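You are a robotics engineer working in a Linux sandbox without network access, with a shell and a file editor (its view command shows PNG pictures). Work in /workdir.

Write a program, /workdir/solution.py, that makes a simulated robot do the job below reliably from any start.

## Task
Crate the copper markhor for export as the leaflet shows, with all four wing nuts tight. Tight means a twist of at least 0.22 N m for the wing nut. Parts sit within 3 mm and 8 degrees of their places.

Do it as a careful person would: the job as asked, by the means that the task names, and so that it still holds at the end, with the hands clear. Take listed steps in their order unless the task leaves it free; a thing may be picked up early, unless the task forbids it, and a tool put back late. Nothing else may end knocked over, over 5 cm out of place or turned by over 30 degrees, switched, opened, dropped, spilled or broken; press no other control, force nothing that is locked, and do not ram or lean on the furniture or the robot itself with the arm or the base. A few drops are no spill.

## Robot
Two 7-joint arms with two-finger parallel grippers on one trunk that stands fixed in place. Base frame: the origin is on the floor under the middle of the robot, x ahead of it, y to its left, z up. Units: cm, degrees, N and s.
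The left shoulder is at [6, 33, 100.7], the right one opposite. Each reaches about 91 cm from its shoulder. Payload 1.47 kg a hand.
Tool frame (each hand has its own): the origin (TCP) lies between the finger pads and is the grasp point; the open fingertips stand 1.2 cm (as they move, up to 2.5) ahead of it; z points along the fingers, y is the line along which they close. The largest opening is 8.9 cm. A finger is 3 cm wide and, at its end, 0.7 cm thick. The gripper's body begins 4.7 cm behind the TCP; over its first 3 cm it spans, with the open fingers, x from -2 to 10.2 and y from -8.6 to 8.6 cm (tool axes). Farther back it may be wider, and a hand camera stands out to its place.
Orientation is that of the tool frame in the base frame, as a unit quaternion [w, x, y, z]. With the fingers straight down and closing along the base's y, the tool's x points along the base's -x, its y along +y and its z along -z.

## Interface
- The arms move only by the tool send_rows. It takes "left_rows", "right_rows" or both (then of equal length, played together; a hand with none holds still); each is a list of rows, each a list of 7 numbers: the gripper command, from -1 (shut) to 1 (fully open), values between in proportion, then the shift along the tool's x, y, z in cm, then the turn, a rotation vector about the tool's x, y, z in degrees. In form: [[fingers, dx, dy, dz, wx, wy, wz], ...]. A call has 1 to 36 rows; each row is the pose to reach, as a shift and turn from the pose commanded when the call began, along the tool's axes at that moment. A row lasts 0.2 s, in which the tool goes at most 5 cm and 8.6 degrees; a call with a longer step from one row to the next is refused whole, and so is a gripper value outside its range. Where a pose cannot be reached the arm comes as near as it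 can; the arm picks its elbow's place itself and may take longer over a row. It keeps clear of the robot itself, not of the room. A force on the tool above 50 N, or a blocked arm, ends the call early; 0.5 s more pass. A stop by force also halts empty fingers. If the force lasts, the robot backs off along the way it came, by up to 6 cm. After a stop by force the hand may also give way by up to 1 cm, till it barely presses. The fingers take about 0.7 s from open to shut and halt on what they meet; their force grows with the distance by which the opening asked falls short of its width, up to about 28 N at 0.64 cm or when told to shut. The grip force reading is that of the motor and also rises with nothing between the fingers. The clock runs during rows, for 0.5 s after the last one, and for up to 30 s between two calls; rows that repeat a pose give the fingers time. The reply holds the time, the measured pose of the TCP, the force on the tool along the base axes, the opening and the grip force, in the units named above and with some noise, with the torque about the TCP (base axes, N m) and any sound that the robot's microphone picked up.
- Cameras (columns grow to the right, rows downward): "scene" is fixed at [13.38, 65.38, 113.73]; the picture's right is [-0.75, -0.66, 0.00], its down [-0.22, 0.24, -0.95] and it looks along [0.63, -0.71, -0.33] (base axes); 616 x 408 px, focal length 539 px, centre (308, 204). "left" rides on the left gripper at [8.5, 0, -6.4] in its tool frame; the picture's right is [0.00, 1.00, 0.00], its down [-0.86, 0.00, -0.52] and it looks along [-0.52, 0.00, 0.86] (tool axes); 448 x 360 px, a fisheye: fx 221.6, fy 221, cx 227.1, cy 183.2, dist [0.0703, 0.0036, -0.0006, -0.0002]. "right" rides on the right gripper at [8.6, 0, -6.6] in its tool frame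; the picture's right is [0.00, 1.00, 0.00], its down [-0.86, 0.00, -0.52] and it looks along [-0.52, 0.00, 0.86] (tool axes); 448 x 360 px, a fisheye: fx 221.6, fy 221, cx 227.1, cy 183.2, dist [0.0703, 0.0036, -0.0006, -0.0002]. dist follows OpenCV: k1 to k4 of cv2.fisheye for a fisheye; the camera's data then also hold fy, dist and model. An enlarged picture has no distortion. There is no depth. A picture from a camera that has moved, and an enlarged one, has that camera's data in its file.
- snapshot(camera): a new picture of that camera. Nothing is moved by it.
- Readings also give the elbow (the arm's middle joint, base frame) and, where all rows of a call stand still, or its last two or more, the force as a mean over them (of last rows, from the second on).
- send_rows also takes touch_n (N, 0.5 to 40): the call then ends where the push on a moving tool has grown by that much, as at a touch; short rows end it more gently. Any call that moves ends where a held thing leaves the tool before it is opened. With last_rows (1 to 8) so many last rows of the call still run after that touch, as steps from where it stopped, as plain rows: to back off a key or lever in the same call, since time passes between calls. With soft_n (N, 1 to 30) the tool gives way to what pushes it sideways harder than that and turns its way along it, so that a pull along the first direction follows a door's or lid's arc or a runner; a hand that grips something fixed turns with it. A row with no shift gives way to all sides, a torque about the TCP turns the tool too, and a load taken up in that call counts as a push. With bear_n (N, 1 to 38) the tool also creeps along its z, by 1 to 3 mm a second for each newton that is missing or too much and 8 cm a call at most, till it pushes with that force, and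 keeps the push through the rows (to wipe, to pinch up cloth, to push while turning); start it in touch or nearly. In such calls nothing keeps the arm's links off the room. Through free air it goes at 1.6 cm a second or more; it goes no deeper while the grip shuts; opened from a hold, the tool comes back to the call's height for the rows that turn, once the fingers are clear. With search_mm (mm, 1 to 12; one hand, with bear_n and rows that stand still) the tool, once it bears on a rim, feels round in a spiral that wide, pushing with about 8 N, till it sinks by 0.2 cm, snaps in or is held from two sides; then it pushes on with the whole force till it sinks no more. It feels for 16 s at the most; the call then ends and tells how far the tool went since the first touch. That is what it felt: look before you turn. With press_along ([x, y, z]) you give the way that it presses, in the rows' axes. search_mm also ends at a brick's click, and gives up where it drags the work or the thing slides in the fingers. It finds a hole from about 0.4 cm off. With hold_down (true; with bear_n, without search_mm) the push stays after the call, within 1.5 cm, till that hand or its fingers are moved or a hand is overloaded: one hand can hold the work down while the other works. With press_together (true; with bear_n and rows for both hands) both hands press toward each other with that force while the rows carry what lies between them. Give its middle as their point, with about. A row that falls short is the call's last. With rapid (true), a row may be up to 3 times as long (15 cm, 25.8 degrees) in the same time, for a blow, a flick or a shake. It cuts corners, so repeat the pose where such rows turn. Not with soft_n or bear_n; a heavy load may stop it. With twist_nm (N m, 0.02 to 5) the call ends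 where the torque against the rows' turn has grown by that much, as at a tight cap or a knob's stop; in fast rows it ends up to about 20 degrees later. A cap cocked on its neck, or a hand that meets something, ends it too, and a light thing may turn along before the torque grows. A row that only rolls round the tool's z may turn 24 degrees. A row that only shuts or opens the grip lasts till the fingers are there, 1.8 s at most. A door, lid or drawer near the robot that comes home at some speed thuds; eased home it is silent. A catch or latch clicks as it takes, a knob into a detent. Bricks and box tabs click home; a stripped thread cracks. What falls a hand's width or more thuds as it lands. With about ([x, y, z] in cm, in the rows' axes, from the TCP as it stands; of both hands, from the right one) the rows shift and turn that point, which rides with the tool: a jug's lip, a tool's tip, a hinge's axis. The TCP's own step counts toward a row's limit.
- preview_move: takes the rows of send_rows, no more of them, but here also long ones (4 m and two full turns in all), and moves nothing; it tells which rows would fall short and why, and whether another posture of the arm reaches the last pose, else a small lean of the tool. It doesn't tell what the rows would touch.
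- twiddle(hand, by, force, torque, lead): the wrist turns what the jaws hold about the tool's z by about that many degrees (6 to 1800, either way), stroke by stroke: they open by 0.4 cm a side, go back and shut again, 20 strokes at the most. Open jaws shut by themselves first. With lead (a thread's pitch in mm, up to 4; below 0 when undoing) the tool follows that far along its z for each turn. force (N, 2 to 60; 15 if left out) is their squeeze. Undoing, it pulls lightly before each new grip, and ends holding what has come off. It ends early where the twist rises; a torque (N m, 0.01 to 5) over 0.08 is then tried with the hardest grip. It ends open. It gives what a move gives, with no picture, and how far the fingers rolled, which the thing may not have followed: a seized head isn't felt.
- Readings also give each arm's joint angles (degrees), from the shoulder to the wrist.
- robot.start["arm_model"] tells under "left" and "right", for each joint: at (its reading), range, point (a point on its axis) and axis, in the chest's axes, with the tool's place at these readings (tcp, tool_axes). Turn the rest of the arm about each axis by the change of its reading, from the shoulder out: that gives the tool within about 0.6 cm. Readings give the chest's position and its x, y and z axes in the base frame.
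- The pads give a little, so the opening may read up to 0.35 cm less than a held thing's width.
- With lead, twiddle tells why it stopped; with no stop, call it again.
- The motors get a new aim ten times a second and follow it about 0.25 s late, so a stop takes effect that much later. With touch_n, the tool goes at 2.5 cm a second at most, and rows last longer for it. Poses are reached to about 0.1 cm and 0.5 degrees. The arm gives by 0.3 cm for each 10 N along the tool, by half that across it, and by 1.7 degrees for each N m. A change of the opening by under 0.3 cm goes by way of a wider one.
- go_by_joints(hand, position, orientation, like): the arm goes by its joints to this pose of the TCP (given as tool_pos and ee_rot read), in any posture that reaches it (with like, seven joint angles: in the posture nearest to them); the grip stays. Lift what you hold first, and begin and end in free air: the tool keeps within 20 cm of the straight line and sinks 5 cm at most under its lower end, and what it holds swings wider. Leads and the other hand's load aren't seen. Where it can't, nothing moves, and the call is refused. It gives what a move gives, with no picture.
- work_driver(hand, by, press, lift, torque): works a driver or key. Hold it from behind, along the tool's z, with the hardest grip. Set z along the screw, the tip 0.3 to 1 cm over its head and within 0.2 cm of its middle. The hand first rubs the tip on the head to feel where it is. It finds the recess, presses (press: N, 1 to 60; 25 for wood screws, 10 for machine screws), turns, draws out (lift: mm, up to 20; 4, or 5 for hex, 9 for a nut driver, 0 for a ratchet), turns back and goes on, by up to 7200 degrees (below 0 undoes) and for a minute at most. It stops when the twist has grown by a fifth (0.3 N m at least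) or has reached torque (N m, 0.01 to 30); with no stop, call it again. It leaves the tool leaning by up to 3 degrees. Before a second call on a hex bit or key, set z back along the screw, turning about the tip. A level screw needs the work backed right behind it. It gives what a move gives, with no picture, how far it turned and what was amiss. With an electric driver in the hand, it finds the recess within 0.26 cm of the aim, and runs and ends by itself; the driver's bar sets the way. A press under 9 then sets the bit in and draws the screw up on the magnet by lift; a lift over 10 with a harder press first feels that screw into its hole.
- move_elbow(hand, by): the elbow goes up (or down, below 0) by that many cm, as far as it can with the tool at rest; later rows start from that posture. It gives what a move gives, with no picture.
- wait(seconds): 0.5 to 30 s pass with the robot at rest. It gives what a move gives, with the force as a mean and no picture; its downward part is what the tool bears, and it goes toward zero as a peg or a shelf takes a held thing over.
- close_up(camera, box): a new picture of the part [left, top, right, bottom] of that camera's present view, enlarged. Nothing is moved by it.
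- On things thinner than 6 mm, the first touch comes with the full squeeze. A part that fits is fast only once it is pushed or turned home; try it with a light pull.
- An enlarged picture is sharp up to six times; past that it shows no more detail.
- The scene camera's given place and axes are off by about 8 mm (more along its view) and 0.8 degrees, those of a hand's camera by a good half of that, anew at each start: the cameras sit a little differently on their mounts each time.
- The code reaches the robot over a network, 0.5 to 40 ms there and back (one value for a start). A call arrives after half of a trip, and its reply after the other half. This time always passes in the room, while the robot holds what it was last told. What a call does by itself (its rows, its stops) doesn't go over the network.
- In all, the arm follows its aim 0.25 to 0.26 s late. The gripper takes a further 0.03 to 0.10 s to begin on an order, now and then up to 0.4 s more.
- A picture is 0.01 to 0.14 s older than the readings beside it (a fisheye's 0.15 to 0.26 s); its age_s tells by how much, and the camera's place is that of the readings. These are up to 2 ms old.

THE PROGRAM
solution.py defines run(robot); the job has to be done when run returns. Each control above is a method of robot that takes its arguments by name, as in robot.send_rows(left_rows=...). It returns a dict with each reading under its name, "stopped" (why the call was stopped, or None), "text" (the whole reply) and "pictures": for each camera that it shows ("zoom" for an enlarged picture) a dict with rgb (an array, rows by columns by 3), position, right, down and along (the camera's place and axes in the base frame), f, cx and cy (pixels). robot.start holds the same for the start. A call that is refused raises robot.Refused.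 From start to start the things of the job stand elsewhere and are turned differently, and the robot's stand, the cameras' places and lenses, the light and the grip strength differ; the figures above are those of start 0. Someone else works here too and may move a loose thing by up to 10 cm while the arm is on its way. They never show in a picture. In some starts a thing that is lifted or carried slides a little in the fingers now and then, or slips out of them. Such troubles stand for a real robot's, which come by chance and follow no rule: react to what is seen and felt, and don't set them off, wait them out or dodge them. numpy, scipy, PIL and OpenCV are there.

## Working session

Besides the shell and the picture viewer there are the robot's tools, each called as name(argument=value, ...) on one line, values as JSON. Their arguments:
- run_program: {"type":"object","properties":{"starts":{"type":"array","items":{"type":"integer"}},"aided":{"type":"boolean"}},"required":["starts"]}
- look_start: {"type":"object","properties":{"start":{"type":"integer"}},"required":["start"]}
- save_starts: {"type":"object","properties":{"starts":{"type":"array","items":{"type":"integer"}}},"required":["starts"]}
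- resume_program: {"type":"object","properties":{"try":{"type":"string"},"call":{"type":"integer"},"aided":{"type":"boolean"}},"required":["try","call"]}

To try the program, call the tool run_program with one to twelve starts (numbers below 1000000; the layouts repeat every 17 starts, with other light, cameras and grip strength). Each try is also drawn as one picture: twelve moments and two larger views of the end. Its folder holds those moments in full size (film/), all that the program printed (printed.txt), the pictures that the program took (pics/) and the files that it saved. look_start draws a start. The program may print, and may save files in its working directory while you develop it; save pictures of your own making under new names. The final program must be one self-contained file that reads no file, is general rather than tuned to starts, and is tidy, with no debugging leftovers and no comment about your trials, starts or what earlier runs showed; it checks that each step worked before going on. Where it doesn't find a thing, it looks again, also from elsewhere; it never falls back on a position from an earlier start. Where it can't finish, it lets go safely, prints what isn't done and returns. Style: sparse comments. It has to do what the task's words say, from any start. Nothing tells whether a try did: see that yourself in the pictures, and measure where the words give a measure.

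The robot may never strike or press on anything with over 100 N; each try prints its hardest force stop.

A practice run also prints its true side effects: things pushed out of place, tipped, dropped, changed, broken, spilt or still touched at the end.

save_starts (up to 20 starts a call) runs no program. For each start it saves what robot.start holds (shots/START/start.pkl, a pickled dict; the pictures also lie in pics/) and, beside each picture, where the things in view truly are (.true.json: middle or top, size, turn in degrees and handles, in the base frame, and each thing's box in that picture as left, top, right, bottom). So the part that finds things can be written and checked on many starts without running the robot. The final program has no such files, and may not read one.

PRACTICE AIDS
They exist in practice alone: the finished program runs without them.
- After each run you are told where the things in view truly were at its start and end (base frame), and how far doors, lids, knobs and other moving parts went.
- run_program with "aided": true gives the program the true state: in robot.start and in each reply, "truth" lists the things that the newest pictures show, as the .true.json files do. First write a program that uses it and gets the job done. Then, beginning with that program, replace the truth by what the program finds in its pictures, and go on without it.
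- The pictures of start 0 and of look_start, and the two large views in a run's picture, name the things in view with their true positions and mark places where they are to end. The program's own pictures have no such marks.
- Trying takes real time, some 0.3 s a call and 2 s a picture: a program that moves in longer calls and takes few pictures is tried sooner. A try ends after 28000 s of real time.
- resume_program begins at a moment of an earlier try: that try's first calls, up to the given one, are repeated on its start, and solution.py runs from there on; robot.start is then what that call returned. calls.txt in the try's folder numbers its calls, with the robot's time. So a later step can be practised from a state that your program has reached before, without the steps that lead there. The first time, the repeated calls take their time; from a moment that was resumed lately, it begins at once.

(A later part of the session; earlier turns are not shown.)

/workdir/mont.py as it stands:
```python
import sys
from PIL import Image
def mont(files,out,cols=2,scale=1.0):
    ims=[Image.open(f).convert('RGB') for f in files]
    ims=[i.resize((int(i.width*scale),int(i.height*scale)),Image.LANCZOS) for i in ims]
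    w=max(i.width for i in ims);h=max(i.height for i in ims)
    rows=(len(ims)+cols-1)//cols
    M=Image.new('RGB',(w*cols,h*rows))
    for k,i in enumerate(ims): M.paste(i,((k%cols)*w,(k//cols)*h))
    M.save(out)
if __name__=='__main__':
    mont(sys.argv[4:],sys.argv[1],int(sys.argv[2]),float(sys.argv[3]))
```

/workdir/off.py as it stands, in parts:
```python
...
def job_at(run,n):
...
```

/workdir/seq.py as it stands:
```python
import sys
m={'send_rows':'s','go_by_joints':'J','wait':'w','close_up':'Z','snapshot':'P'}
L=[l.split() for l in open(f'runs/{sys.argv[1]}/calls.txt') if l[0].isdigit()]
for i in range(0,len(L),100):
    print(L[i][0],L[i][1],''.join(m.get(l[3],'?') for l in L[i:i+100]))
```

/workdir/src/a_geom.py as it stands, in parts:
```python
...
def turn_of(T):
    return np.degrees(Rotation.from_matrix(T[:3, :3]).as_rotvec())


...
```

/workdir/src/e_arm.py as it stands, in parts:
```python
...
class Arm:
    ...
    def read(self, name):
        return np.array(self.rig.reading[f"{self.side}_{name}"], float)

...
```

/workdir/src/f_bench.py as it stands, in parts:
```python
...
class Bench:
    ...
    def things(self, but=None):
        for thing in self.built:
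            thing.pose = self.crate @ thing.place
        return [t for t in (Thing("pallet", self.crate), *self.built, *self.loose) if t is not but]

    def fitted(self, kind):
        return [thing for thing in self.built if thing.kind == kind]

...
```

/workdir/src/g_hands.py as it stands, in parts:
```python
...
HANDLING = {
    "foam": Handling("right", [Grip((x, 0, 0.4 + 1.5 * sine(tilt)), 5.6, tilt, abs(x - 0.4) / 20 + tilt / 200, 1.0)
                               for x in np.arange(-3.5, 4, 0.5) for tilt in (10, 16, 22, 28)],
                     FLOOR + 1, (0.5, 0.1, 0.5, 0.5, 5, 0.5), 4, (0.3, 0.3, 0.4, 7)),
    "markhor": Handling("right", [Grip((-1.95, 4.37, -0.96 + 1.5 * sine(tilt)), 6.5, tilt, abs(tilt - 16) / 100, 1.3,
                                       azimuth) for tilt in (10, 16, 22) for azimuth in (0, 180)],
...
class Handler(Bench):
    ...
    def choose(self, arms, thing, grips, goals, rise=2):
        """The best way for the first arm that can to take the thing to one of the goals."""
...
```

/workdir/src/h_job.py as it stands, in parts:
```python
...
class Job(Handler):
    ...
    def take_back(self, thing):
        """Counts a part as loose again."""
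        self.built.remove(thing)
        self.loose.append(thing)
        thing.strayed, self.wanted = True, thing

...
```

```bash
cd /workdir; cat > tmp/an038.py <<'E'
import re,glob,sys,numpy as np
for d in sorted(glob.glob('runs/%s_*'%sys.argv[1])):
    L=open(d+'/notes.txt').read().split('\n')
    cl=[float(l.split()[3]) for l in L if ' crate left ' in l]; cr=[float(l.split()[3]) for l in L if ' crate right ' in l]
    print(d,'crate left min',sorted(cl)[:4],'right',sorted(cr)[:4])
    for k in ('foam','markhor','post','long slat','short slat','lid','wing nut'):
        o=[[float(v) for v in re.search(r'\[(.*)\]',l).group(1).split()] for l in L if ' off '+k in l]
        s=[float(l.split(k)[1].split()[0]) for l in L if ' sight '+k in l]
        c=[float(l.split(k)[1].split()[0]) for l in L if ' check '+k in l]
        if o: print('    ',k,'off max',np.max(o,0),'sight min',min(s),'check min',min(c))
    for l in L:
        if 'TROUBLE' in l: print('   !!',l)
E
python3 tmp/an038.py 038
```

```text
runs/038_start100 crate left min [0.48, 0.49, 0.51, 0.54] right [0.58, 0.61, 0.62, 0.67]
     foam off max [0.01 0.03 0.21 1.64] sight min 0.63 check min 0.93
     markhor off max [0.03 0.05 0.39 1.34] sight min 0.46 check min 0.81
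     post off max [0.06 0.05 0.09 0.79] sight min 0.93 check min 1.0
     long slat off max [0.06 0.09 0.25 2.11] sight min 0.72 check min 0.6
     short slat off max [0.11 0.1  0.12 1.14] sight min 0.77 check min 0.96
     lid off max [0.05 0.03 0.18 0.43] sight min 0.62 check min 0.88
   !! 107 TROUBLE the markhor slipped out of the right hand
runs/038_start101 crate left min [0.56, 0.57, 0.59, 0.6] right [0.55, 0.56, 0.6, 0.65]
     foam off max [0.03 0.01 0.17 1.33] sight min 0.67 check min 0.97
     markhor off max [0.16 0.07 0.21 1.1 ] sight min 0.56 check min 0.83
     post off max [0.05 0.07 0.2  0.57] sight min 0.89 check min 1.0
     long slat off max [0.08 0.07 0.12 2.19] sight min 0.82 check min 0.96
     short slat off max [0.07 0.06 0.12 0.93] sight min 0.84 check min 0.99
     lid off max [0.08 0.02 0.06 0.23] sight min 0.62 check min 0.81
runs/038_start102 crate left min [0.56, 0.58, 0.59, 0.59] right [0.64, 0.65, 0.65, 0.66]
     foam off max [0.06 0.05 0.18 1.52] sight min 0.71 check min 0.94
     markhor off max [0.09 0.14 0.21 1.03] sight min 0.5 check min 0.84
     post off max [0.07 0.06 0.08 0.66] sight min 0.93 check min 1.0
     long slat off max [0.06 0.12 0.11 0.75] sight min 0.82 check min 0.94
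     short slat off max [0.05 0.1  0.15 0.92] sight min 0.89 check min 0.99
     lid off max [0.11 0.09 0.16 0.59] sight min 0.62 check min 0.21
   !! 589 TROUBLE the lid is not where it was
runs/038_start103 crate left min [0.57, 0.57, 0.58, 0.59] right [0.61, 0.63, 0.65, 0.69]
     foam off max [0.04 0.   0.02 0.34] sight min 0.63 check min 1.0
     markhor off max [0.23 0.18 0.18 1.41] sight min 0.51 check min 0.84
     post off max [0.07 0.05 0.1  1.5 ] sight min 0.9 check min 1.0
     long slat off max [0.05 0.13 0.15 2.05] sight min 0.84 check min 0.96
     short slat off max [0.13 0.11 0.1  1.03] sight min 0.86 check min 0.99
     lid off max [0.04 0.21 0.08 0.91] sight min 0.6 check min 0.78
runs/038_start104 crate left min [0.47, 0.49, 0.49, 0.5] right [0.57, 0.62, 0.62, 0.67]
     foam off max [0.01 0.06 0.2  1.72] sight min 0.73 check min 0.89
     markhor off max [0.02 0.13 0.29 1.16] sight min 0.53 check min 0.84
     post off max [0.1  0.06 0.11 0.98] sight min 0.9 check min 1.0
     long slat off max [0.05 0.09 0.09 0.98] sight min 0.86 check min 0.94
     short slat off max [0.19 0.05 0.17 0.89] sight min 0.86 check min 0.99
     lid off max [0.02 0.03 0.07 0.32] sight min 0.61 check min 0.82
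   !! 398 TROUBLE the short slat slipped out of the left hand
runs/038_start105 crate left min [0.59, 0.59, 0.6, 0.6] right [0.54, 0.55, 0.55, 0.72]
     foam off max [0.01 0.   0.2  1.67] sight min 0.73 check min 1.0
     markhor off max [0.14 0.13 0.26 1.71] sight min 0.56 check min 0.84
     post off max [0.1  0.08 0.1  1.09] sight min 0.93 check min 0.98
     long slat off max [0.1  0.06 0.1  0.81] sight min 0.84 check min 0.85
     short slat off max [0.04 0.02 0.09 1.62] sight min 0.71 check min 0.91
     lid off max [0.04 0.17 0.58 2.38] sight min 0.66 check min 0.92
   !! 176 TROUBLE the post slipped out of the left hand
runs/038_start106 crate left min [0.44, 0.5, 0.53, 0.59] right [0.57, 0.57, 0.58, 0.6]
     foam off max [0.02 0.08 0.18 1.6 ] sight min 0.69 check min 0.97
     markhor off max [0.11 0.11 0.25 1.06] sight min 0.52 check min 0.83
     post off max [0.06 0.08 0.17 0.55] sight min 0.9 check min 1.0
     long slat off max [0.14 0.07 0.11 1.33] sight min 0.82 check min 0.87
     short slat off max [0.5  0.07 0.11 1.2 ] sight min 0.87 check min 0.99
     lid off max [0.08 0.05 0.25 0.42] sight min 0.56 check min 0.8
runs/038_start107 crate left min [0.45, 0.46, 0.46, 0.47] right [0.53, 0.53, 0.53, 0.55]
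     foam off max [0.07 0.02 0.18 1.51] sight min 0.67 check min 0.98
     markhor off max [0.03 0.1  0.26 1.63] sight min 0.48 check min 0.83
     post off max [0.14 0.08 0.1  0.67] sight min 0.92 check min 1.0
     long slat off max [0.11 0.04 0.33 1.42] sight min 0.85 check min 0.9
     short slat off max [0.03 0.05 0.19 0.77] sight min 0.85 check min 0.96
   !! 596 TROUBLE the lid was not gripped
   !! 636 TROUBLE the lid slipped out of the right hand
runs/038_start116 crate left min [0.59, 0.6, 0.62, 0.63] right [0.59, 0.6, 0.6, 0.73]
     foam off max [0.08 0.03 0.2  1.81] sight min 0.67 check min 0.96
     markhor off max [0.03 0.12 0.31 1.34] sight min 0.56 check min 0.84
     post off max [0.04 0.13 0.13 0.56] sight min 0.93 check min 1.0
     long slat off max [0.16 0.13 0.1  2.53] sight min 0.76 check min 0.94
     short slat off max [0.09 0.06 0.07 0.9 ] sight min 0.8 check min 1.0
     lid off max [0.05 0.04 0.13 0.32] sight min 0.64 check min 0.78
runs/038_start20 crate left min [0.51, 0.52, 0.61, 0.62] right [0.53, 0.55, 0.57, 0.62]
     foam off max [0.02 0.02 0.18 1.48] sight min 0.75 check min 0.88
     markhor off max [0.11 0.06 0.28 1.47] sight min 0.56 check min 0.85
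     post off max [0.1  0.15 0.12 1.1 ] sight min 0.91 check min 1.0
     long slat off max [0.08 0.07 0.2  1.08] sight min 0.89 check min 0.9
     short slat off max [0.04 0.03 0.11 1.01] sight min 0.88 check min 1.0
     lid off max [0.08 0.06 0.18 0.42] sight min 0.63 check min 0.85
runs/038_start31 crate left min [0.7, 0.71, 0.71, 0.73] right [0.77, 0.78, 0.79, 0.8]
     foam off max [0.01 0.02 0.19 1.32] sight min 0.64 check min 0.99
     markhor off max [0.04 0.01 0.26 1.04] sight min 0.52 check min 0.79
     post off max [0.08 0.06 0.13 1.  ] sight min 0.93 check min 1.0
     long slat off max [0.08 0.06 0.04 0.47] sight min 0.83 check min 1.0
   !! 101 TROUBLE the markhor slipped out of the right hand
   !! 352 TROUBLE the long slat slipped out of the left hand
runs/038_start47 crate left min [0.42, 0.47, 0.48, 0.5] right [0.57, 0.57, 0.57, 0.64]
     foam off max [0.05 0.02 0.17 1.48] sight min 0.68 check min 1.0
     markhor off max [0.06 0.1  0.24 1.13] sight min 0.52 check min 0.86
     post off max [0.09 0.07 0.12 0.66] sight min 0.94 check min 1.0
     long slat off max [0.11 0.03 0.11 0.43] sight min 0.71 check min 0.75
     short slat off max [0.06 0.07 0.15 1.54] sight min 0.73 check min 0.99
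     lid off max [0.01 0.02 0.09 0.4 ] sight min 0.68 check min 0.93
```

```bash
cd /workdir; cat src/c_vision.py src/d_find.py; cat ed.py
```

```text
# ---------------------------------------------------------------- pictures

class View:
    """One picture. The camera's mounting error is kept apart, as it is learnt later."""

    def __init__(self, picture, camera, screens):
        self.camera, self.screens = camera, screens
        self.image = cv2.GaussianBlur(picture["rgb"].astype(np.float32), (0, 0), 0.8)
        self.given = camera_pose(picture)
        self.focal = np.array([picture["f"], picture.get("fy", picture["f"])])
        self.centre = np.array([picture["cx"], picture["cy"]]) - 0.5
        self.dist = picture.get("dist")

    @property
    def pose(self):
        return self.given @ self.camera.error

    @property
    def eye(self):
        return self.pose[:3, 3]

    def pixels(self, points, place=None):
        C = apply(inverse(self.pose if place is None else place), points)
        if self.dist is None:
            return C[..., :2] / np.maximum(C[..., 2:], 1e-3) * self.focal + self.centre
        angle = np.arctan2(norm(C[..., :2]), C[..., 2])
        bent = angle * np.polyval([*self.dist[::-1], 1], angle ** 2)
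        return unit(C[..., :2]) * bent[..., None] * self.focal + self.centre

    def shows(self, points, screens=(), border=4):
        uv = self.pixels(points)
        seen = ((uv > border) & (uv < np.array(self.image.shape[1::-1]) - 1 - border)).all(1)
        for boxes, T in [*self.screens, *screens]:
            back = inverse(T)
            seen[seen] = ~hidden(apply(back, points[seen]), apply(back, self.eye), boxes)
        return seen

    def sample(self, uv):
        uv = uv.astype(np.float32)
        rgb = cv2.remap(self.image, uv[..., 0], uv[..., 1], cv2.INTER_LINEAR, borderMode=cv2.BORDER_REPLICATE)
        return rgb * self.camera.gain

    def purity(self, shape, T, screens):
        """How much of the shape's inside has its colour."""
        points = apply(T, shape.inner)
        points = points[self.shows(points, screens)]
        return shape.colour(self.sample(self.pixels(points)[None])).mean() if len(points) else 0.5

    def match(self, shape, T, reach, screens):
        """Pairs the visible outline with the nearest clear colour steps across it."""
        local, ways = shape.outline(apply(inverse(T), self.eye))
        points = apply(T, local)
        uv = self.pixels(points)
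        ways = (self.pixels(apply(T, local + 0.01 * ways)) - uv) / 0.01
        scale = self.focal[0] / norm(points - self.eye)
        keep = self.shows(points, screens) & (norm(ways) > 0.3 * scale)
        if keep.sum() < 3:
            return None
        local, uv, ways, scale = local[keep], uv[keep], unit(ways[keep]), scale[keep]
        normal = ways[:, ::-1] * [-1, 1]
        span = max(reach * np.median(scale), 2)
        steps = np.arange(-int(span) - 3, int(span) + 4)
        across = uv[:, None] + steps[:, None] * normal[:, None]
        profile = sum(self.sample(across + k * ways[:, None]) for k in (-2, 0, 2)) / 3
        if shape.colour is copper:
            profile = 100 * copper(profile)
            slope = np.maximum(profile[:, 2:] - profile[:, :-2], 0) / 2
        else:
            slope = norm(profile[:, 2:] - profile[:, :-2]) / 2
        a, b, c = slope[:, :-2], slope[:, 1:-1], slope[:, 2:]
        offset = steps[2:-2] + 0.5 * (a - c) / np.minimum(a - 2 * b + c, -1e-6)
        peak = np.where((b >= a) & (b > c) & (abs(offset) < span), b, 0)
        expected = 0
        if reach > 0.2:
            expected, span = best_shift(b / (b + 12), uv, normal, span)[:, None], max(span / 4, 2)
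        peak *= abs(offset - expected) < span
        best = np.arange(len(uv)), np.argmax(np.sqrt(peak) * np.exp(-((offset - expected) / span) ** 2), 1)
        weight = np.where(peak[best] > 2, np.minimum(peak[best] / 10, 1), 0)
        return local, uv + normal * np.where(weight > 0, offset[best], 0)[:, None], normal, scale, weight


def best_shift(strength, uv, normal, span):
    """The slide, turn and growth in the picture that lays most of the outline on edges, as offsets across it."""
    arm = uv - uv.mean(0)
    arm /= norm(arm).max()
    modes = np.c_[normal, (arm[:, ::-1] * [-1, 1] * normal).sum(1), (arm * normal).sum(1)]
    slides, turns = np.linspace(-span, span, 2 * min(int(span), 9) + 1), np.linspace(-0.6, 0.6, 7) * span
    motions = np.stack(np.meshgrid(slides, slides, turns, turns), -1).reshape(-1, 4).astype(np.float32)
    strength = cv2.blur(strength, (int(span / 8) | 1, 1))
    middle = strength.shape[1] // 2
    some = np.arange(0, len(uv), len(uv) // 150 + 1)
    index = np.clip((motions @ modes[some].T.astype(np.float32) + (middle + 0.5)).astype(np.int32), 0, 2 * middle)
    votes = strength[some, index].mean(1) * (1 - 0.05 * (norm(motions) / span) ** 2)
    return modes @ motions[votes.argmax()]


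def camera_pose(picture):
    U, _, V = np.linalg.svd(np.array([picture[k] for k in ("right", "down", "along")], float).T)
    T = pose(picture["position"])
    T[:3, :3] = U @ V
    return T


def fit(shape, T, views, slack, reach=0.5, screens=(), mount=(0,) * 6):
    """Lays the shape's edges on the pictures, from T on, within the slack (its own axes).

    Gives the pose and, for each picture that shows enough, the share of the outline that was found.
    With mount, the slack of the camera's place, the camera's error is put right as well.
    """
    slack = np.r_[slack, mount].astype(float)
    free = np.flatnonzero(slack > 0.01)
    x = np.zeros(12)
    camera = views[0].camera
    error = camera.error
    for span in [reach, *(r for r in (0.6, 0.3) if r < reach), 0.16, 0.12, 0.1]:
        pairs = [(v, v.match(shape, T @ pose(x[:3], x[3:6]), span, screens)) for v in views]
        pairs = [(v, m) for v, m in pairs if m]
        weight = np.concatenate([m[4] for _, m in pairs] + [[]])
        if np.count_nonzero(weight) < 10:
            camera.error = error
            return T, np.zeros(1)

        def misses(x):
            camera.error = error @ pose(x[6:9], x[9:])
            now = T @ pose(x[:3], x[3:6])
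            return np.concatenate([((v.pixels(apply(now, local)) - uv) * normal).sum(1) / scale
                                   for v, (local, uv, normal, scale, _) in pairs])

        start = misses(x)
        J = np.stack([(misses(x + 1e-3 * np.eye(12)[i]) - start) / 1e-3 for i in free], 1)
        step = np.zeros(len(free))
        for k in range(12):
            miss = start + J @ step
            spread = max(2.2 * np.median(abs(miss[weight > 0])), 0.025, 2 * span * 0.6 ** k)
            w = weight / (1 + (miss / spread) ** 2) ** 2 / 0.1 ** 2
            step = -np.linalg.solve(J.T @ (J * w[:, None]) + np.diag(slack[free] ** -2),
                                    J.T @ (w * start) + x[free] / slack[free] ** 2)
        x[free] += step
        miss = misses(x)
    close = np.maximum(0.07, 0.7 / np.concatenate([m[3] for _, m in pairs]))
    counts = [len(m[0]) for _, m in pairs]
    hits = np.split((abs(miss) < close) & (weight > 0), np.cumsum(counts)[:-1])
    return T @ pose(x[:3], x[3:6]), np.array([h.mean() for h in hits if len(h) > max(counts) / 5])


def refit(shape, T, views, slack, enough, screens=(), others=()):
    """Fits from T, and while too little is found from other poses; gives the best, and its share."""
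    dice = np.random.default_rng(0)
    jolts = (dice.normal(0, slack) * min(k / 2, 2) for k in range(8))
    best, shares = fit(shape, T, views, slack, 0.6, screens)
    note("   shares", shares)  #D
    share = np.sqrt(shares.min() * shares.max())
    for start in [*others, *(T @ pose(jolt[:3], jolt[3:]) for jolt in jolts)]:
        if share > enough:
            break
        start, _ = fit(shape, start, views, 2 * np.array(slack), 1.3, screens)
        found, shares = fit(shape, start, views, slack, 0.4, screens)
        if np.sqrt(shares.min() * shares.max()) > share + 0.05:
            best, share = found, np.sqrt(shares.min() * shares.max())
    return best, share


class Chart:
    """Several views laid flat on level planes, where edges at that height coincide."""

    def __init__(self, views, middle, half, cell=0.15, screens=()):
        self.views, self.cell, self.layers = views, cell, {}
        self.screens = [(boxes + [[-0.3, 0.3], [-0.3, 0.3], [0, 0]], T) for boxes, T in screens]
        axes = [np.arange(m - h, m + h, cell) for m, h in zip(middle, half)]
        self.grid = np.stack(np.meshgrid(*axes, indexing="ij"), -1)

    def layer(self, z):
        """Edge strength in twelve directions, and each view's colours and coverage."""
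        if z not in self.layers:
            size = self.grid.shape[1::-1]
            coarse = np.insert(cv2.resize(self.grid, None, fx=0.25, fy=0.25), 2, z, axis=2)
            edges, colours, seen = 0, [], []
            for view in self.views:
                shown = view.shows(coarse.reshape(-1, 3), self.screens).reshape(coarse.shape[:2])
                seen.append(cv2.resize(shown.astype(np.float32), size))
                colours.append(view.sample(cv2.resize(view.pixels(coarse), size)))
                gx, gy = (cv2.Sobel(np.log(colours[-1] + 25), -1, k, 1 - k) / 8 / self.cell for k in (0, 1))
                xx, xy, yy = (gx * gx).sum(2), (gx * gy).sum(2), (gy * gy).sum(2)
                a = np.radians(np.arange(0, 180, 15, dtype=np.float32))[:, None, None]
                power = np.sin(a) ** 2 * xx - np.sin(2 * a) * xy + np.cos(a) ** 2 * yy
                edges = edges + seen[-1] * np.maximum(2 * power - xx - yy, 0) / (xx + yy + 0.6)
            self.layers[z] = edges / np.maximum(sum(seen), 1.3), colours, seen
        return self.layers[z]

    def colour(self, z, test):
        _, colours, seen = self.layer(z)
        return sum(test(c) * s for c, s in zip(colours, seen)) / np.maximum(sum(seen), 1)

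    def gather(self, image, points):
        """For each cell, the sum of the image over these points around it."""
        steps = np.round(points / self.cell).astype(int)
        border = abs(steps).max()
        wide, (rows, columns) = np.pad(image, border), image.shape
        return sum(wide[i:i + rows, j:j + columns] for i, j in steps + border)

    def scores(self, kind, rest, yaws):
        """For each yaw, a map of how well the kind's upper edges and colour fit there."""
        shape = SHAPES[kind]
        eye = apply(inverse(rest), rest[:3, 3] + [0, 0, 99])
        if shape.colour is copper:
            body, rim = shape.balls[abs(shape.balls[:, 2]) < 1.2, :3], 1.25 * shape.outline(eye)[0]
            red = self.colour(rest[2, 3], copper)
            for yaw in yaws:
                yield sum(weight * self.gather(red, apply(flat(yaw=yaw) @ rest, points)[:, :2]) / len(points)
                          for weight, points in ((1, body), (-0.3, rim)))
            return
        edges = shape.edges[~hidden(shape.edges[:, :3] + shape.edges[:, 6:], eye, shape.boxes)]
        points, ways, out = apply(rest, edges[:, :3]), edges[:, 3:6] @ rest[:3, :3].T, edges[:, 6:] @ rest[:3, :3].T
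        top = (out[:, 2] > -0.012) & (abs(ways[:, 2]) < 0.5) & (points[:, 2] < rest[2, 3] + 9)
        points, ways, out = points[top], ways[top], out[top]
        levels = np.round(points[:, 2] * 4) / 4
        main = levels == max(set(levels), key=list(levels).count)
        colour = self.colour(levels[main][0], shape.colour)
        for yaw in yaws:
            turned, inner = (apply(flat(yaw=yaw), p)[:, :2] for p in (points, (points - 12 * out)[main]))
            bins = np.round((np.degrees(np.arctan2(ways[:, 1], ways[:, 0])) + yaw) / 15).astype(int) % 12
            score = sum(self.gather(self.layer(z)[0][b], turned[(levels == z) & (bins == b)])
                        for z, b in set(zip(levels, bins)))
            yield score / len(points) * self.gather(colour, inner) / len(inner)

    def candidates(self, kind, rest, count):
        """The likeliest poses of the kind, with their scores: the rest pose, turned about the upright and shifted."""
        shape = SHAPES[kind]
        extent = abs(apply(rest, shape.corners)[:, :2]).max(0)
        period = next(yaw for yaw in (90, 180, 360) for turn in shape.turns
                      if np.allclose(flat(yaw=yaw) @ rest, rest @ turn, atol=0.05))
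        yaws = np.linspace(0, period, int(period / min(170 * self.cell / norm(extent), 15)), endpoint=False)
        best, turn = np.zeros(self.grid.shape[:2], np.float32), np.zeros(self.grid.shape[:2])
        for yaw, score in zip(yaws, self.scores(kind, rest, yaws)):
            turn[score > best] = yaw
            best = np.maximum(best, score)
        for _ in range(count):
            cell = np.unravel_index(best.argmax(), best.shape)
            T = flat(*self.grid[cell], 0, turn[cell])
            yield float(best[cell]), T @ rest
            near = abs((self.grid - self.grid[cell]) @ T[:2, :2]) < np.maximum(extent, 0.9)
            best[near.all(2)] = 0


A,B,C,D,E,F,G,H=['/workdir/src/'+n+'.py' for n in('a_geom','b_parts','c_vision','d_find','e_arm','f_bench','g_hands','h_job')]
def sub(path,old,new,count=1):
    s=open(path).read(); assert old in s,(path,old); open(path,'w').write(s.replace(old,new,count))
def between(path,start,end,new):
    s=open(path).read(); a=s.index(start); b=s.index(end,a) if end else len(s); open(path,'w').write(s[:a]+new+s[b:])
```

```bash
cd /workdir; for s in 47 106 107 104 100; do echo $s; grep ' crate left 0.4' runs/038_start$s/notes.txt; done; tail -42 runs/038_start107/notes.txt | grep -v shares
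```

```text
47
328 crate left 0.42 <57.14 -5.35 73.83|0.0 0.0 0.7>
342 crate left 0.47 <57.25 -5.36 73.84|0.0 0.0 0.6>
537 crate left 0.48 <57.14 -5.36 73.96|0.0 0.0 0.9>
106
553 crate left 0.44 <57.32 -5.05 73.81|0.0 0.0 0.6>
107
481 crate left 0.46 <57.24 -4.60 73.95|0.0 0.0 -1.2>
496 crate left 0.48 <57.10 -4.66 73.89|0.0 0.0 -1.7>
546 crate left 0.47 <57.12 -4.49 73.85|0.0 0.0 -1.4>
560 crate left 0.45 <57.09 -4.50 73.90|0.0 0.0 -1.4>
575 crate left 0.46 <57.06 -4.52 73.88|0.0 0.0 -1.3>
104
512 crate left 0.47 <57.34 -5.04 73.86|0.0 0.0 1.0>
526 crate left 0.49 <57.25 -5.08 73.84|0.0 0.0 0.9>
575 crate left 0.49 <57.21 -4.96 73.91|0.0 0.0 1.0>
100
588 crate left 0.48 <57.35 -4.87 73.83|0.0 0.0 -0.1>
603 crate left 0.49 <57.20 -4.95 73.78|0.0 0.0 -0.1>
569 ends [-5.65 -0.03 -1.54 5.55 0.02 -1.52]
571 down <0.08 0.01 0.14|-0.2 -0.2 -0.1> [0.20 0.00 1.00]
575 crate left 0.46 <57.06 -4.52 73.88|0.0 0.0 -1.3>
576 crate right 0.69 <57.01 -4.52 73.84|-0.3 0.2 -2.1>
578 sight short slat 0.86 <0.08 -0.11 0.13|-0.7 -0.4 -0.1>
578   off short slat [0.03 0.04 0.19 0.77]
578 == 14 built; real 1081 s, clock 678
578 choose lid right <3.00 0.00 3.57|180.0 0.0 0.0> <57.06 -4.52 83.48|0.0 0.0 88.7> 0.67
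584 crate right 0.57 <57.10 -4.46 73.86|0.3 -0.2 -2.0>
585 crate right 0.57 <57.07 -4.49 73.88|0.0 0.0 -2.1>
586 crate right 0.57 <57.07 -4.49 73.88|0.0 0.0 -2.0>
587 crate left 0.63 <57.09 -4.49 73.65|-0.0 0.2 -2.1>
592 check lid 0.95 <-0.01 0.02 0.04|0.0 0.0 -0.0>
595 gripped lid 4.33 <0.03 -0.14 -1.32|0.2 0.3 -0.1> [-1.00 0.80 1.70]
596 TROUBLE the lid was not gripped
601 crate right 0.56 <57.12 -4.44 73.82|0.3 -0.3 -2.0>
602 crate right 0.53 <57.06 -4.47 73.85|0.0 0.0 -2.1>
611 guess lid 0.85 [79.47 -40.51 75.01] 0.23
620 examine lid 0.92 [79.46 -40.56 75.05] 0.04
620 choose lid right <3.00 0.17 3.71|176.0 0.0 0.0> <57.06 -4.47 83.45|0.0 0.0 87.9> 0.67
623 crate right 0.57 <57.12 -4.47 73.84|0.3 -0.2 -2.0>
624 crate right 0.53 <57.09 -4.48 73.86|0.0 0.0 -2.0>
625 crate right 0.53 <57.08 -4.49 73.88|0.0 0.0 -2.0>
626 crate left 0.61 <57.04 -4.42 73.71|0.1 0.4 -2.1>
631 check lid 0.96 <-0.06 -0.06 -0.05|0.0 -0.0 -0.0>
634 gripped lid 2.84 <0.06 -0.03 -0.00|0.3 0.1 -0.1> [0.20 -0.10 0.40]
636   ~ row 10 (right hand): the held thing left the tool []
636 TROUBLE the lid slipped out of the right hand
636 FAILED Impasse dev stop
```

```bash
cd /workdir; grep -E '^(59[2-6]) ' runs/038_start107/texts.txt | cut -c1-900; python3 mont.py tmp/m.png 3 0.8 runs/038_start47/show/0328_crate_l.jpg runs/038_start47/show/0342_crate_l.jpg runs/038_start106/show/0553_crate_l.jpg runs/038_start107/show/0560_crate_l.jpg runs/038_start104/show/0512_crate_l.jpg runs/038_start100/show/0588_crate_l.jpg
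```

```text
592 close_up {'camera': 'right', 'box': [94, 47, 362, 314]} 1.34 times; it has an f, cx and cy of its own
593 send_rows {} clock: 694.4 | left_tool_pos: [37.99, 33.0, 100.71] | left_ee_rot: [0.267, 0.44, 0.846, -0.139] | left_contact_force: [-0.4, 0.0, 0.0] | left_wrist_torque: [0.0, -0.03, 0.01] | left_gripper_width: 8.9 | left_gripper_force: 0.1 | left_joint angles: [-10.7, -42.7, -8.8, 153.6, 31.4, 61.3, 93.8] | left_elbow: [-9.96, 30.66, 125.69] | right_tool_pos: [76.46, -34.41, 80.37] | right_ee_rot: [0.003, 0.744, -0.668, 0.001] | right_contact_force: [0.1, -0.4, -0.3] | right_wrist_torque: [-0.04, -0.03, -0.01] | right_gripper_width: 4.33 | right_gripper_force: 0.2 | right_joint angles: [-1.0, 61.2, -0.2, 50.0, -0.2, 69.0, 82.9] | right_elbow: [34.09, -33.63, 110.08] | right joints allow a turn about the tool's z of: [100.0, -270.0] | chest position: [0.01, -0.0, 100.7] | chest axes: [[1.0, 0.0, 0.0], [0.0, 1.0, 0.0], [0.0, 0.0, 1.0]]
594 send_rows {'touch_n': 5} clock: 696.1 | left_tool_pos: [37.99, 33.01, 100.72] | left_ee_rot: [0.267, 0.44, 0.846, -0.139] | left_contact_force: [-0.2, -0.1, -0.1] | left_wrist_torque: [-0.03, 0.0, 0.02] | left_gripper_width: 8.9 | left_gripper_force: 0.0 | left_joint angles: [-10.7, -42.7, -8.8, 153.6, 31.4, 61.3, 93.8] | left_elbow: [-9.96, 30.66, 125.69] | right_tool_pos: [76.45, -34.36, 78.75] | right_ee_rot: [0.0, 0.744, -0.668, 0.005] | right_contact_force: [0.0, -0.1, 1.3] | right_wrist_torque: [-0.03, -0.02, 0.02] | right_gripper_width: 4.33 | right_gripper_force: 0.0 | right_joint angles: [-0.9, 61.4, -0.3, 52.4, -0.1, 65.7, 82.8] | right_elbow: [34.1, -33.69, 110.05] | right joints allow a turn about the tool's z of: [100.0, -270.0] | chest position: [-0.0, -0.0, 100.7] | chest axes: [[1.0, 0.0, 0.0001], [0.0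, 1.0, 0.0], [-0.0001, 0.0, 1.0]] | stopped in row 3 (right hand): 
595 send_rows {'touch_n': 5} clock: 697.2 | left_tool_pos: [37.98, 33.0, 100.72] | left_ee_rot: [0.267, 0.44, 0.846, -0.139] | left_contact_force: [-0.9, 0.4, 0.4] | left_wrist_torque: [0.0, 0.0, -0.02] | left_gripper_width: 8.9 | left_gripper_force: 0.1 | left_joint angles: [-10.6, -42.7, -8.8, 153.6, 31.4, 61.3, 93.8] | left_elbow: [-9.96, 30.66, 125.69] | right_tool_pos: [76.54, -34.42, 78.75] | right_ee_rot: [0.0, 0.745, -0.667, 0.003] | right_contact_force: [-1.0, 0.8, 1.7] | right_wrist_torque: [0.03, -0.03, 0.02] | right_gripper_width: 4.33 | right_gripper_force: 0.1 | right_joint angles: [-0.9, 62.1, -0.3, 51.2, 0.0, 66.5, 82.6] | right_elbow: [34.22, -33.59, 109.95] | right joints allow a turn about the tool's z of: [100.0, -270.0] | chest position: [-0.0, -0.0, 100.7] | chest axes: [[1.0, 0.0, 0.0001], [0.0, 1.0, 0.0], [-0.0001, 0.0, 1.0]] | stopped in row 1 (right hand): the f
596 send_rows {} clock: 698.2 | left_tool_pos: [37.99, 33.0, 100.71] | left_ee_rot: [0.267, 0.44, 0.846, -0.139] | left_contact_force: [-0.2, -0.9, 0.8] | left_wrist_torque: [-0.01, -0.01, 0.01] | left_gripper_width: 8.9 | left_gripper_force: 0.1 | left_joint angles: [-10.6, -42.7, -8.8, 153.6, 31.4, 61.3, 93.8] | left_elbow: [-9.96, 30.66, 125.69] | right_tool_pos: [76.28, -34.47, 80.45] | right_ee_rot: [-0.002, 0.745, -0.667, -0.001] | right_contact_force: [-0.6, 0.6, 0.5] | right_wrist_torque: [-0.01, 0.0, -0.02] | right_gripper_width: 4.33 | right_gripper_force: 0.0 | right_joint angles: [-1.2, 60.2, -0.1, 51.8, 0.4, 68.0, 82.3] | right_elbow: [34.06, -33.61, 110.76] | right joints allow a turn about the tool's z of: [100.0, -270.0] | chest position: [0.01, -0.0, 100.7] | chest axes: [[1.0, 0.0, 0.0], [0.0, 1.0, 0.0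], [0.0, 0.0, 1.0]]
```

View /workdir/tmp/m.png

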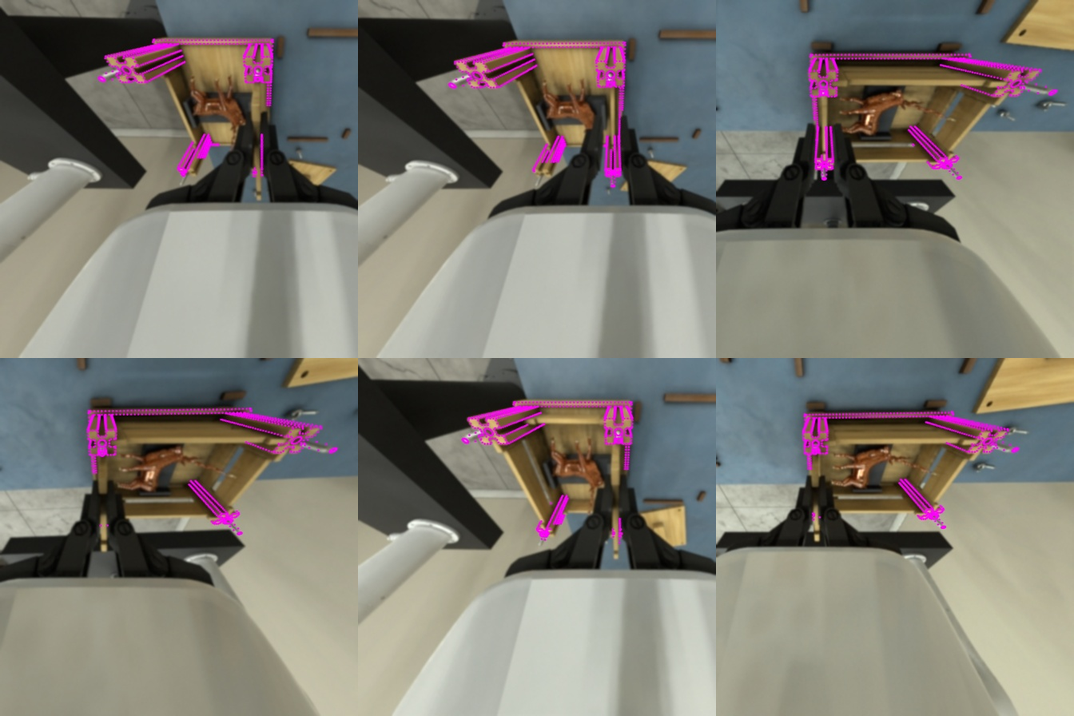

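```bash
cd /workdir; cat off.py; ls runs/038_start103/*.pkl; cat src/e_arm.py; head -30 src/a_geom.py
```

```text
# offline harness: a Job without a robot, from a saved state
import sys,pickle,glob,time
src=''.join(open(f).read() for f in sorted(glob.glob('/workdir/src/[a-h]_*.py'))); exec(src)
exec(open('/workdir/dv.py').read().split("except FileNotFoundError: pass\n")[1])
def job_at(run,n):
    class R: start=pickle.load(open(f'/workdir/runs/{run}/start.pkl','rb')); Refused=KeyError
    job=Job(R); S=pickle.load(open(f'/workdir/runs/{run}/state_{n}.pkl','rb'))
    def th(k,T,s,p):
        t=Thing(k,T,s); t.place=None if p is None else min((q for kk,q in LEAFLET if kk==k),key=lambda q:apart(q,p)); return t
    job.table,job.crate,job.home,job.bias,job.spots=[S[k] for k in('table','crate','home','bias','spots')]
    job.loose,job.built=[[th(*t) for t in S[k]] for k in('loose','built')]
    for k,(e,g,o) in S['cams'].items(): a=job.rig.arms[k]; a.camera.error,a.camera.gain,a.offset=e,g,o
    job.rig.reading=S['reading']; return job
def views(run,*ns): return [lv(f'/workdir/runs/{run}/views/{n:04d}.pkl') for n in ns]
runs/038_start103/start.pkl
runs/038_start103/state_126.pkl
runs/038_start103/state_165.pkl
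runs/038_start103/state_199.pkl
runs/038_start103/state_230.pkl
runs/038_start103/state_257.pkl
runs/038_start103/state_284.pkl
runs/038_start103/state_316.pkl
runs/038_start103/state_349.pkl
runs/038_start103/state_383.pkl
runs/038_start103/state_416.pkl
runs/038_start103/state_451.pkl
runs/038_start103/state_485.pkl
runs/038_start103/state_520.pkl
runs/038_start103/state_555.pkl
runs/038_start103/state_598.pkl
runs/038_start103/state_98.pkl
# ---------------------------------------------------------------- the robot

OPEN = 8.88
ARM_SPAN, WRIST_BACK, WRIST_ASIDE = 64.88, 24.7, 7.6


def fingertip(width):
    """How far the fingertips stand ahead of the TCP."""
    return 2.5 - 5.5 * (1 - np.sqrt(1 - ((width / 2 - 0.82) / 5.5) ** 2))


def gripper_boxes(width, margin=0.0):
    """The gripper in its tool frame, grown by the margin everywhere but between the pads."""
    w, tip = width / 2 + 1.3 * margin, fingertip(width)
    rows = [[-2.5, 2.5, -5.2, 5.2, -14, -4.7], [-3.7, 3.7, -4.8, 4.8, -24, -9], [-5.8, -3, -1.5, 1.5, -12, -7.5]]
    for i in SIGNS:
        rows += [[-1.5, 1.5, i * w, i * (w + 0.7), tip - 5, tip],
                 [-1.1, 1.1, i * w, i * (w + 1.35), tip - 5, tip - 1.3],
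                 [-1.6, 1.6, i * w, i * (w + 1.6), tip - 7, tip - 3.9],
                 [-0.9, 0.9, i * w, i * (w + 3.2), tip - 7, tip - 4.7],
                 [-0.9, 0.9, i * w, i * (5.2 + 0.8 * w), tip - 9.5, tip - 5.7]]
    return as_boxes(rows) + [-margin, margin]


def hand_boxes(width):
    """The gripper with its camera."""
    return np.r_[gripper_boxes(width), as_boxes([[7.3, 10.6, -1.7, 1.7, -10.5, -6], [3, 8, -0.8, 0.8, -13, -8.3]])]


class Camera:
    def __init__(self, arm):
        self.arm, self.rig, self.name = arm, arm.rig, arm.side
        self.error, self.gain = np.eye(4), np.ones(3, np.float32)
        self.wide = View(self.rig.robot.start["pictures"][self.name], self, [])
        self.mount = inverse(arm.pose) @ self.wide.given

    def take(self, points=None):
        """A picture, enlarged around the points."""
        box = None
        if points is not None:
            size = np.array(self.wide.image.shape[1::-1])
            uv = np.clip(self.wide.pixels(points, self.arm.pose @ self.mount @ self.error), 0, size)
            side = np.clip(np.ptp(uv, axis=0).max() + 16, 70, None)
            if side < 320:
                corner = np.clip((uv.min(0) + uv.max(0) - side) / 2, 0, size - side)
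                box = [int(v) for v in (*corner, *(corner + side))]
        reply = self.rig.robot.close_up(camera=self.name, box=box) if box else self.rig.robot.snapshot(camera=self.name)
        screens = [(gripper_boxes(arm.width, 0.2), arm.pose) for arm in self.rig.arms.values()]
        view = View(reply["pictures"]["zoom" if box else self.name], self, screens)
        view.given = moved(view.given, self.arm.offset)
        return view


class Arm:
    def __init__(self, rig, side):
        self.rig, self.side, self.grip, self.offset = rig, side, 1.0, np.zeros(3)
        self.sign = 1 if side == "left" else -1
        self.held = self.clasp = self.hold = None
        self.model = rig.reading["arm_model"][side]
        self.chest = pose(rig.reading["chest position"])
        self.chest[:3, :3] = np.array(rig.reading["chest axes"]).T
        self.shoulder = apply(self.chest, self.model["point"][1])
        self.camera = Camera(self)

    def read(self, name):
        return np.array(self.rig.reading[f"{self.side}_{name}"], float)

    @property
    def pose(self):
        T = pose(self.read("tool_pos") + self.offset)
        T[:3, :3] = Rotation.from_quat(np.roll(self.read("ee_rot"), -1)).as_matrix()
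        return T

    @property
    def width(self):
        return float(self.read("gripper_width"))

    @property
    def load(self):
        """The pose of the thing that is held."""
        return self.pose @ inverse(self.hold)

    def bearing(self, point):
        return np.degrees(np.arctan2(point[1] - self.shoulder[1], point[0] - self.shoulder[0]))

    def roll(self, T):
        return wrap(yaw_of(T) - self.bearing(T[:3, 3]))

    def spare(self, T):
        """How much reach is left at this pose of the tool."""
        way = T[:3, 3] - WRIST_BACK * T[:3, 2] - self.shoulder
        ahead = way @ T[:3, 2]
        return ARM_SPAN - np.hypot(ahead, norm(way - ahead * T[:3, 2]) - WRIST_ASIDE)

    def can_take(self, T, rise):
        """Whether the hand can work at this pose and rise from it."""
        spares = self.spare(T), self.spare(lifted(T, rise))
        return tilt_of(T) > 117 and abs(self.roll(T)) < 150 and min(spares) > 0.8 and max(spares) < 32

    def posture(self, goal):
        """Joint angles for the pose, with the elbow up and the arm untwisted."""
        M = self.model
        goal = inverse(self.chest) @ goal
        facing = np.degrees(np.arctan2(goal[1, 3] - M["point"][1][1], goal[0, 3] - M["point"][1][0]))
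        q = np.array([-self.sign * facing, 30, 0, 90, 0, 55, self.sign * wrap(yaw_of(goal) - facing)])
        for it in range(60):
            T, axes, points = np.eye(4), [], []
            for axis, point, angle in zip(unit(np.array(M["axis"])), np.array(M["point"]), q - M["at"]):
                axes.append(T[:3, :3] @ axis)
                points.append(apply(T, point))
                T = T @ pose(point, axis * angle) @ pose(-point)
            T = T @ pose(M["tcp"])
            T[:3, :3] = T[:3, :3] @ np.array(M["tool_axes"]).T
            miss = np.r_[goal[:3, 3] - T[:3, 3], 20 * np.radians(turn_of(goal @ inverse(T)))]
            J = np.r_[np.cross(axes, T[:3, 3] - np.array(points)).T, 20 * np.array(axes).T]
            K = J.T @ np.linalg.inv(J @ J.T + 0.5 * np.eye(6))
            untwist = -np.radians(q) * [0, 0, 0.3, 0, 0.1, 0, 0] * (it < 45)
            step = K @ miss + untwist - K @ J @ untwist
            q = q + np.degrees(step * min(1, 0.3 / max(abs(step).max(), 1e-9)))
        return q

    def reachable(self, T, spare=0.8):
        while self.spare(T) < spare:
            T = moved(T, unit(self.shoulder - T[:3, 3]) * [0.3, 0.3, 0])
        return T

    def between(self, A, B, shifted, turned):
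        """A pose on the way from A to B, rolled the way round that the wrist allows."""
        yaw = self.roll(B) - self.roll(A) + self.bearing(B[:3, 3]) - self.bearing(A[:3, 3])
        rest = turn_of(inverse(flat(yaw=yaw) @ A) @ B)
        T = flat(yaw=yaw * turned) @ A @ pose(turn=rest * turned)
        T[:3, 3] = A[:3, 3] + (B - A)[:3, 3] * shifted
        return T

    def send(self, rows, **options):
        return self.rig.call("send_rows", **{f"{self.side}_rows": rows}, **options)

    def follow(self, way, speed=4.0, still=0, **options):
        """Moves through poses that lie close together, with a soft start and end; tells if it was stopped."""
        way = [self.pose, *way]
        steps = [inverse(A) @ B for A, B in zip(way, way[1:])]
        effort = np.cumsum([0] + [max(norm(S[:3, 3]), norm(turn_of(S)) / 2) / speed + 1e-6 for S in steps])
        calls = int(effort[-1] / min(22, 80 / speed)) + 1
        count = int(1.5 * effort[-1] / calls) + 1
        t = np.arange(1, count + 1) / count
        for call in range(calls):
            back, rows = inverse(self.pose), []
            for at in np.interp((call + t * t * (3 - 2 * t)) / calls * effort[-1], effort, range(len(way))):
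                k = min(int(at), len(steps) - 1)
                S = back @ way[k] @ pose(steps[k][:3, 3] * (at - k), turn_of(steps[k]) * (at - k))
                rows.append([self.grip, *S[:3, 3].tolist(), *turn_of(S).tolist()])
            if self.send(rows + rows[-1:] * still, **options):
                return True
        return False

    def go(self, goal, speed=4.0, **options):
        now = self.pose
        return self.follow([self.between(now, goal, s, s) for s in np.linspace(0.05, 1, 20)], speed, **options)

    def arrived(self, goal):
        if apart(self.pose, goal) > 1 or norm(turn_of(inverse(goal) @ self.pose)) > 4:
            raise Trouble(f"the {self.side} arm did not get where it was sent")

    def travel(self, goal, speed=4.0):
        self.go(goal, speed)
        self.arrived(goal)

    def push(self, goal, force):
        """Moves gently till something resists twice over; gives the distance that is left."""
        way = unit((self.pose - goal)[:3, 3])
        for _ in range(6):
            before = self.pose
            if not self.go(goal, 2, touch_n=force) or apart(self.pose, before) < 0.6 or apart(self.pose, goal) < 0.6:
                break
        return (self.pose - goal)[:3, 3] @ way

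    def feel_in(self, force, search):
        """Feels round for the way down; tells whether the tool sank."""
        before = self.pose
        self.send([[self.grip] + [0] * 6] * 3, bear_n=force, search_mm=search, press_along=(-before[2, :3]).tolist())
        note("felt", (self.pose - before)[:3, 3], self.read("contact_force"))  #D
        return self.pose[2, 3] < before[2, 3] - 0.2

    def spin(self, angle, step, **options):
        """Rolls the tool about its own axis; tells if it was stopped."""
        count = int(np.ceil(abs(angle) / step))
        return self.send([[self.grip, 0, 0, 0, 0, 0, angle * (k + 1) / count] for k in range(count)], **options)

    def twist(self):
        """The torque that resists a clockwise turn, as the mean of a few readings."""
        readings = [self.read("wrist_torque")[2]]
        for _ in range(2):
            self.rig.rest()
            readings.append(self.read("wrist_torque")[2])
        return np.mean(readings)

    def swing(self, goal):
        """A move by the joints, through free air."""
        quat = np.roll(Rotation.from_matrix(goal[:3, :3]).as_quat(), 1)
        try:
            self.rig.call("go_by_joints", hand=self.side, position=goal[:3, 3].tolist(),
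                          orientation=quat.tolist(), like=self.posture(goal).tolist())
        except Trouble:
            self.go(goal)
        self.arrived(goal)

    def settle(self, goal, point=(0, 0, 0), within=0.04):
        """Small corrections till the point, which rides with the tool, is where the goal has it."""
        for _ in range(5):
            if norm((apply(self.pose, point) - apply(goal, point))[:2]) < within and apart(self.pose, goal) < 0.3:
                break
            self.go(goal, 1.5, still=1)

    def jaws(self, width):
        """Sets the opening; 0 grips."""
        grip = float(np.clip(2 * width / OPEN - 1, -1, 1))
        if grip != self.grip:
            self.grip, self.held = grip, None
            self.send([[grip, 0, 0, 0, 0, 0, 0]])

    def viewpoint(self, point, distance, azimuth, tilt=31, lean=0):
        """The tool pose from which the hand's camera looks at the point."""
        T = pointing(azimuth, tilt, lean)
        return moved(T, np.array(point) - apply(T @ self.camera.mount, (0, 0, distance)))


class Rig:
    def __init__(self, robot):
        self.robot, self.reading = robot, robot.start
        self.arms = {side: Arm(self, side) for side in ("left", "right")}

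    def call(self, name, **arguments):
        try:
            self.reading = getattr(self.robot, name)(**arguments)
        except self.robot.Refused as refusal:
            raise Trouble(f"a move was refused ({refusal})") from None
        stopped = self.reading["stopped"]
        for arm in self.arms.values():
            if arm.held and arm.width < 0.15:
                thing, arm.held = arm.held, None
                thing.pose = arm.load
                raise Trouble(f"the {thing.kind} slipped out of the {arm.side} hand")
        if stopped and "left the tool" in stopped:
            raise Trouble("something slipped out of a hand")
        return stopped

    def rest(self):
        self.call("wait", seconds=0.5)


"""Crates the markhor: foam bed, markhor, posts, two tiers of slats, lid, wing nuts.

Lengths are in cm, angles in degrees; poses are 4x4 matrices in the base frame.
"""
import copy
import itertools
from collections import namedtuple

import cv2
import numpy as np
from scipy.ndimage import maximum_filter1d
from scipy.spatial import cKDTree
from scipy.spatial.transform import Rotation


class Trouble(Exception):
    """A step did not work."""


class Impasse(Exception):
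    """The job cannot go on."""


# ---------------------------------------------------------------- geometry

def pose(at=(0, 0, 0), turn=(0, 0, 0)):
    T = np.eye(4)
    T[:3, :3] = Rotation.from_rotvec(np.radians(turn)).as_matrix()
    T[:3, 3] = at
    return T
```

```bash
cd /workdir; cat > tmp/t_mk.py <<'E'
exec(open('/workdir/off.py').read())
for n in 165,199,284,316,349,383,416:
    job=job_at('038_start103',n)
    m=job.fitted('markhor')[0]; job.things(); job.take_back(m)
    h=HANDLING['markhor']; place=m.place
    p=job.choose([job.right,job.left],m,h.grips,[job.crate@place],h.entry-place[2,3]+1)
    print(n,len(job.built),p and (p.arm.side,np.round(turn_of(p.grip.aim))))
E
python3 tmp/t_mk.py; cat runs/037_start31/printed.txt; python3 seq.py 037_start31 2>/dev/null | head -60
```

```text
165 1 ('right', array([  -0., -164.,   -0.]))
199 2 ('right', array([  -0., -164.,   -0.]))
284 5 ('right', array([  -0., -164.,   -0.]))
316 6 ('right', array([  -0., -164.,   -0.]))
349 7 ('right', array([  -0., -164.,   -0.]))
383 8 ('right', array([  -0., -164.,   -0.]))
416 9 ('right', array([  -0., -164.,   -0.]))
Setback: the long slat does not sit in its place.
Setback: the markhor is out of reach.
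Setback: the crate is not where it was.
Setback: the long slat is not where it was.
Setback: there is no way to grip the short slat.
Setback: there is no way to grip the short slat.
Setback: the short slat is out of reach.
Setback: the short slat is out of reach.
Setback: the short slat is out of reach.
Setback: the short slat is out of reach.
Setback: the short slat is out of reach.
Stopped: the short slat is out of reach. Not done: fitting the short slat, fitting the long slat, fitting the lid, fitting the wing nut, tightening the wing nuts, putting the crate back.
1 5.8 JJwPJwPJwZJswZJwZJswZJwPJwPJwPJwPJwPJwPJJwZJswZJwZJswZJwPJwPJwPJJsswZssssssswPZZZssssswPZZZsssssssss
101 143.6 wPZZZsJsswZsssssswPZPZsssssssswPZZZsJsJwZZJJwZZJssJsssssssssJssJswZZwZZZZJJsswZssssssswZZZZsssswZZZZ
201 260.1 JsswZssssssswZZZZssssssssssssswZZZZJsswZsssssssswZZZZssssssssswZZZZJsswZssssssssswZZZZsssssssswZZZZJ
301 378.0 sswZssssssswZZZZsssswZZZsssswZZZZsswZZZsssswZZZZsJsJwZZJwZJwZJwZJwZJwZJwZJwZZwZZZZJssssssJswZJwZJwZJ
401 539.6 wZJwZJwZJwZJwPJwPJwPJwZZJwZJwZJwZJwZJwZJwZJssssssJswZJwZJwZJwZJwZJwZJJsswZssssssswPssssssssJsJwZJwPJ
501 716.2 wPJwPJwZZJJwZJwZJwZJwZJwZJwZJsswZsssssssswPZZZssssssswPZZZsJsswZsJsJwZZJwZJwZJwZJwZswZJwZJwZZwZZZZJJ
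601 855.0 sswZssssssswZZZZsswZZZsswZZZZsswZZZssswZZZZsJssssssJswZJwZJwZJwZJwZJwZJssssssJswZJwZJwZJwZJwZJwZJsss
701 1051.0 sssJswZJwZJwZJwZJwZJwZJssssssJswZJwZJwZJwZJwZJwZJssssssJswZJwZJwZJwZJwZJwZJJwZZJJssssssJswZJwZJwZJwZ
801 1298.4 JwZJwZJssssssJswZJwZJwZJwZJwZJwZJsssssssJswZJwZJwZJwZJwZJwZJsssssssJswZJwZJwZJwZJwZJwZJsssssssJswZJw
901 1547.4 ZJwZJwZJwZJwZJJwZZJJssssssJswZJwZJwZJwZJwZJwZJssssssJswZJwZJwZJwZJwZJwZJsssssssJswZJwZJwZJwZJwZJwZJs
1001 1818.1 ssssssJswZJwZJwZJwZJwZJwZJJwZZJJwZJwZJwZJwZJwZJwZJJwZZJJwZJwZJwZJwZJwZJwZJJwZZJJwZJwZJwZJwZJwZJwZJJw
1101 2106.6 ZZJJwZJwZJwZJwZJwZJwZJssssssJswZJwZJwZJwZJwZJwZJssssssJswZJwZJwZJwZJwZJwZJssssssJswZJwZJwZJwZJwZJwZJ
1201 2361.3 sssssssJswZJwZJwZJwZJwZJwZJ
```

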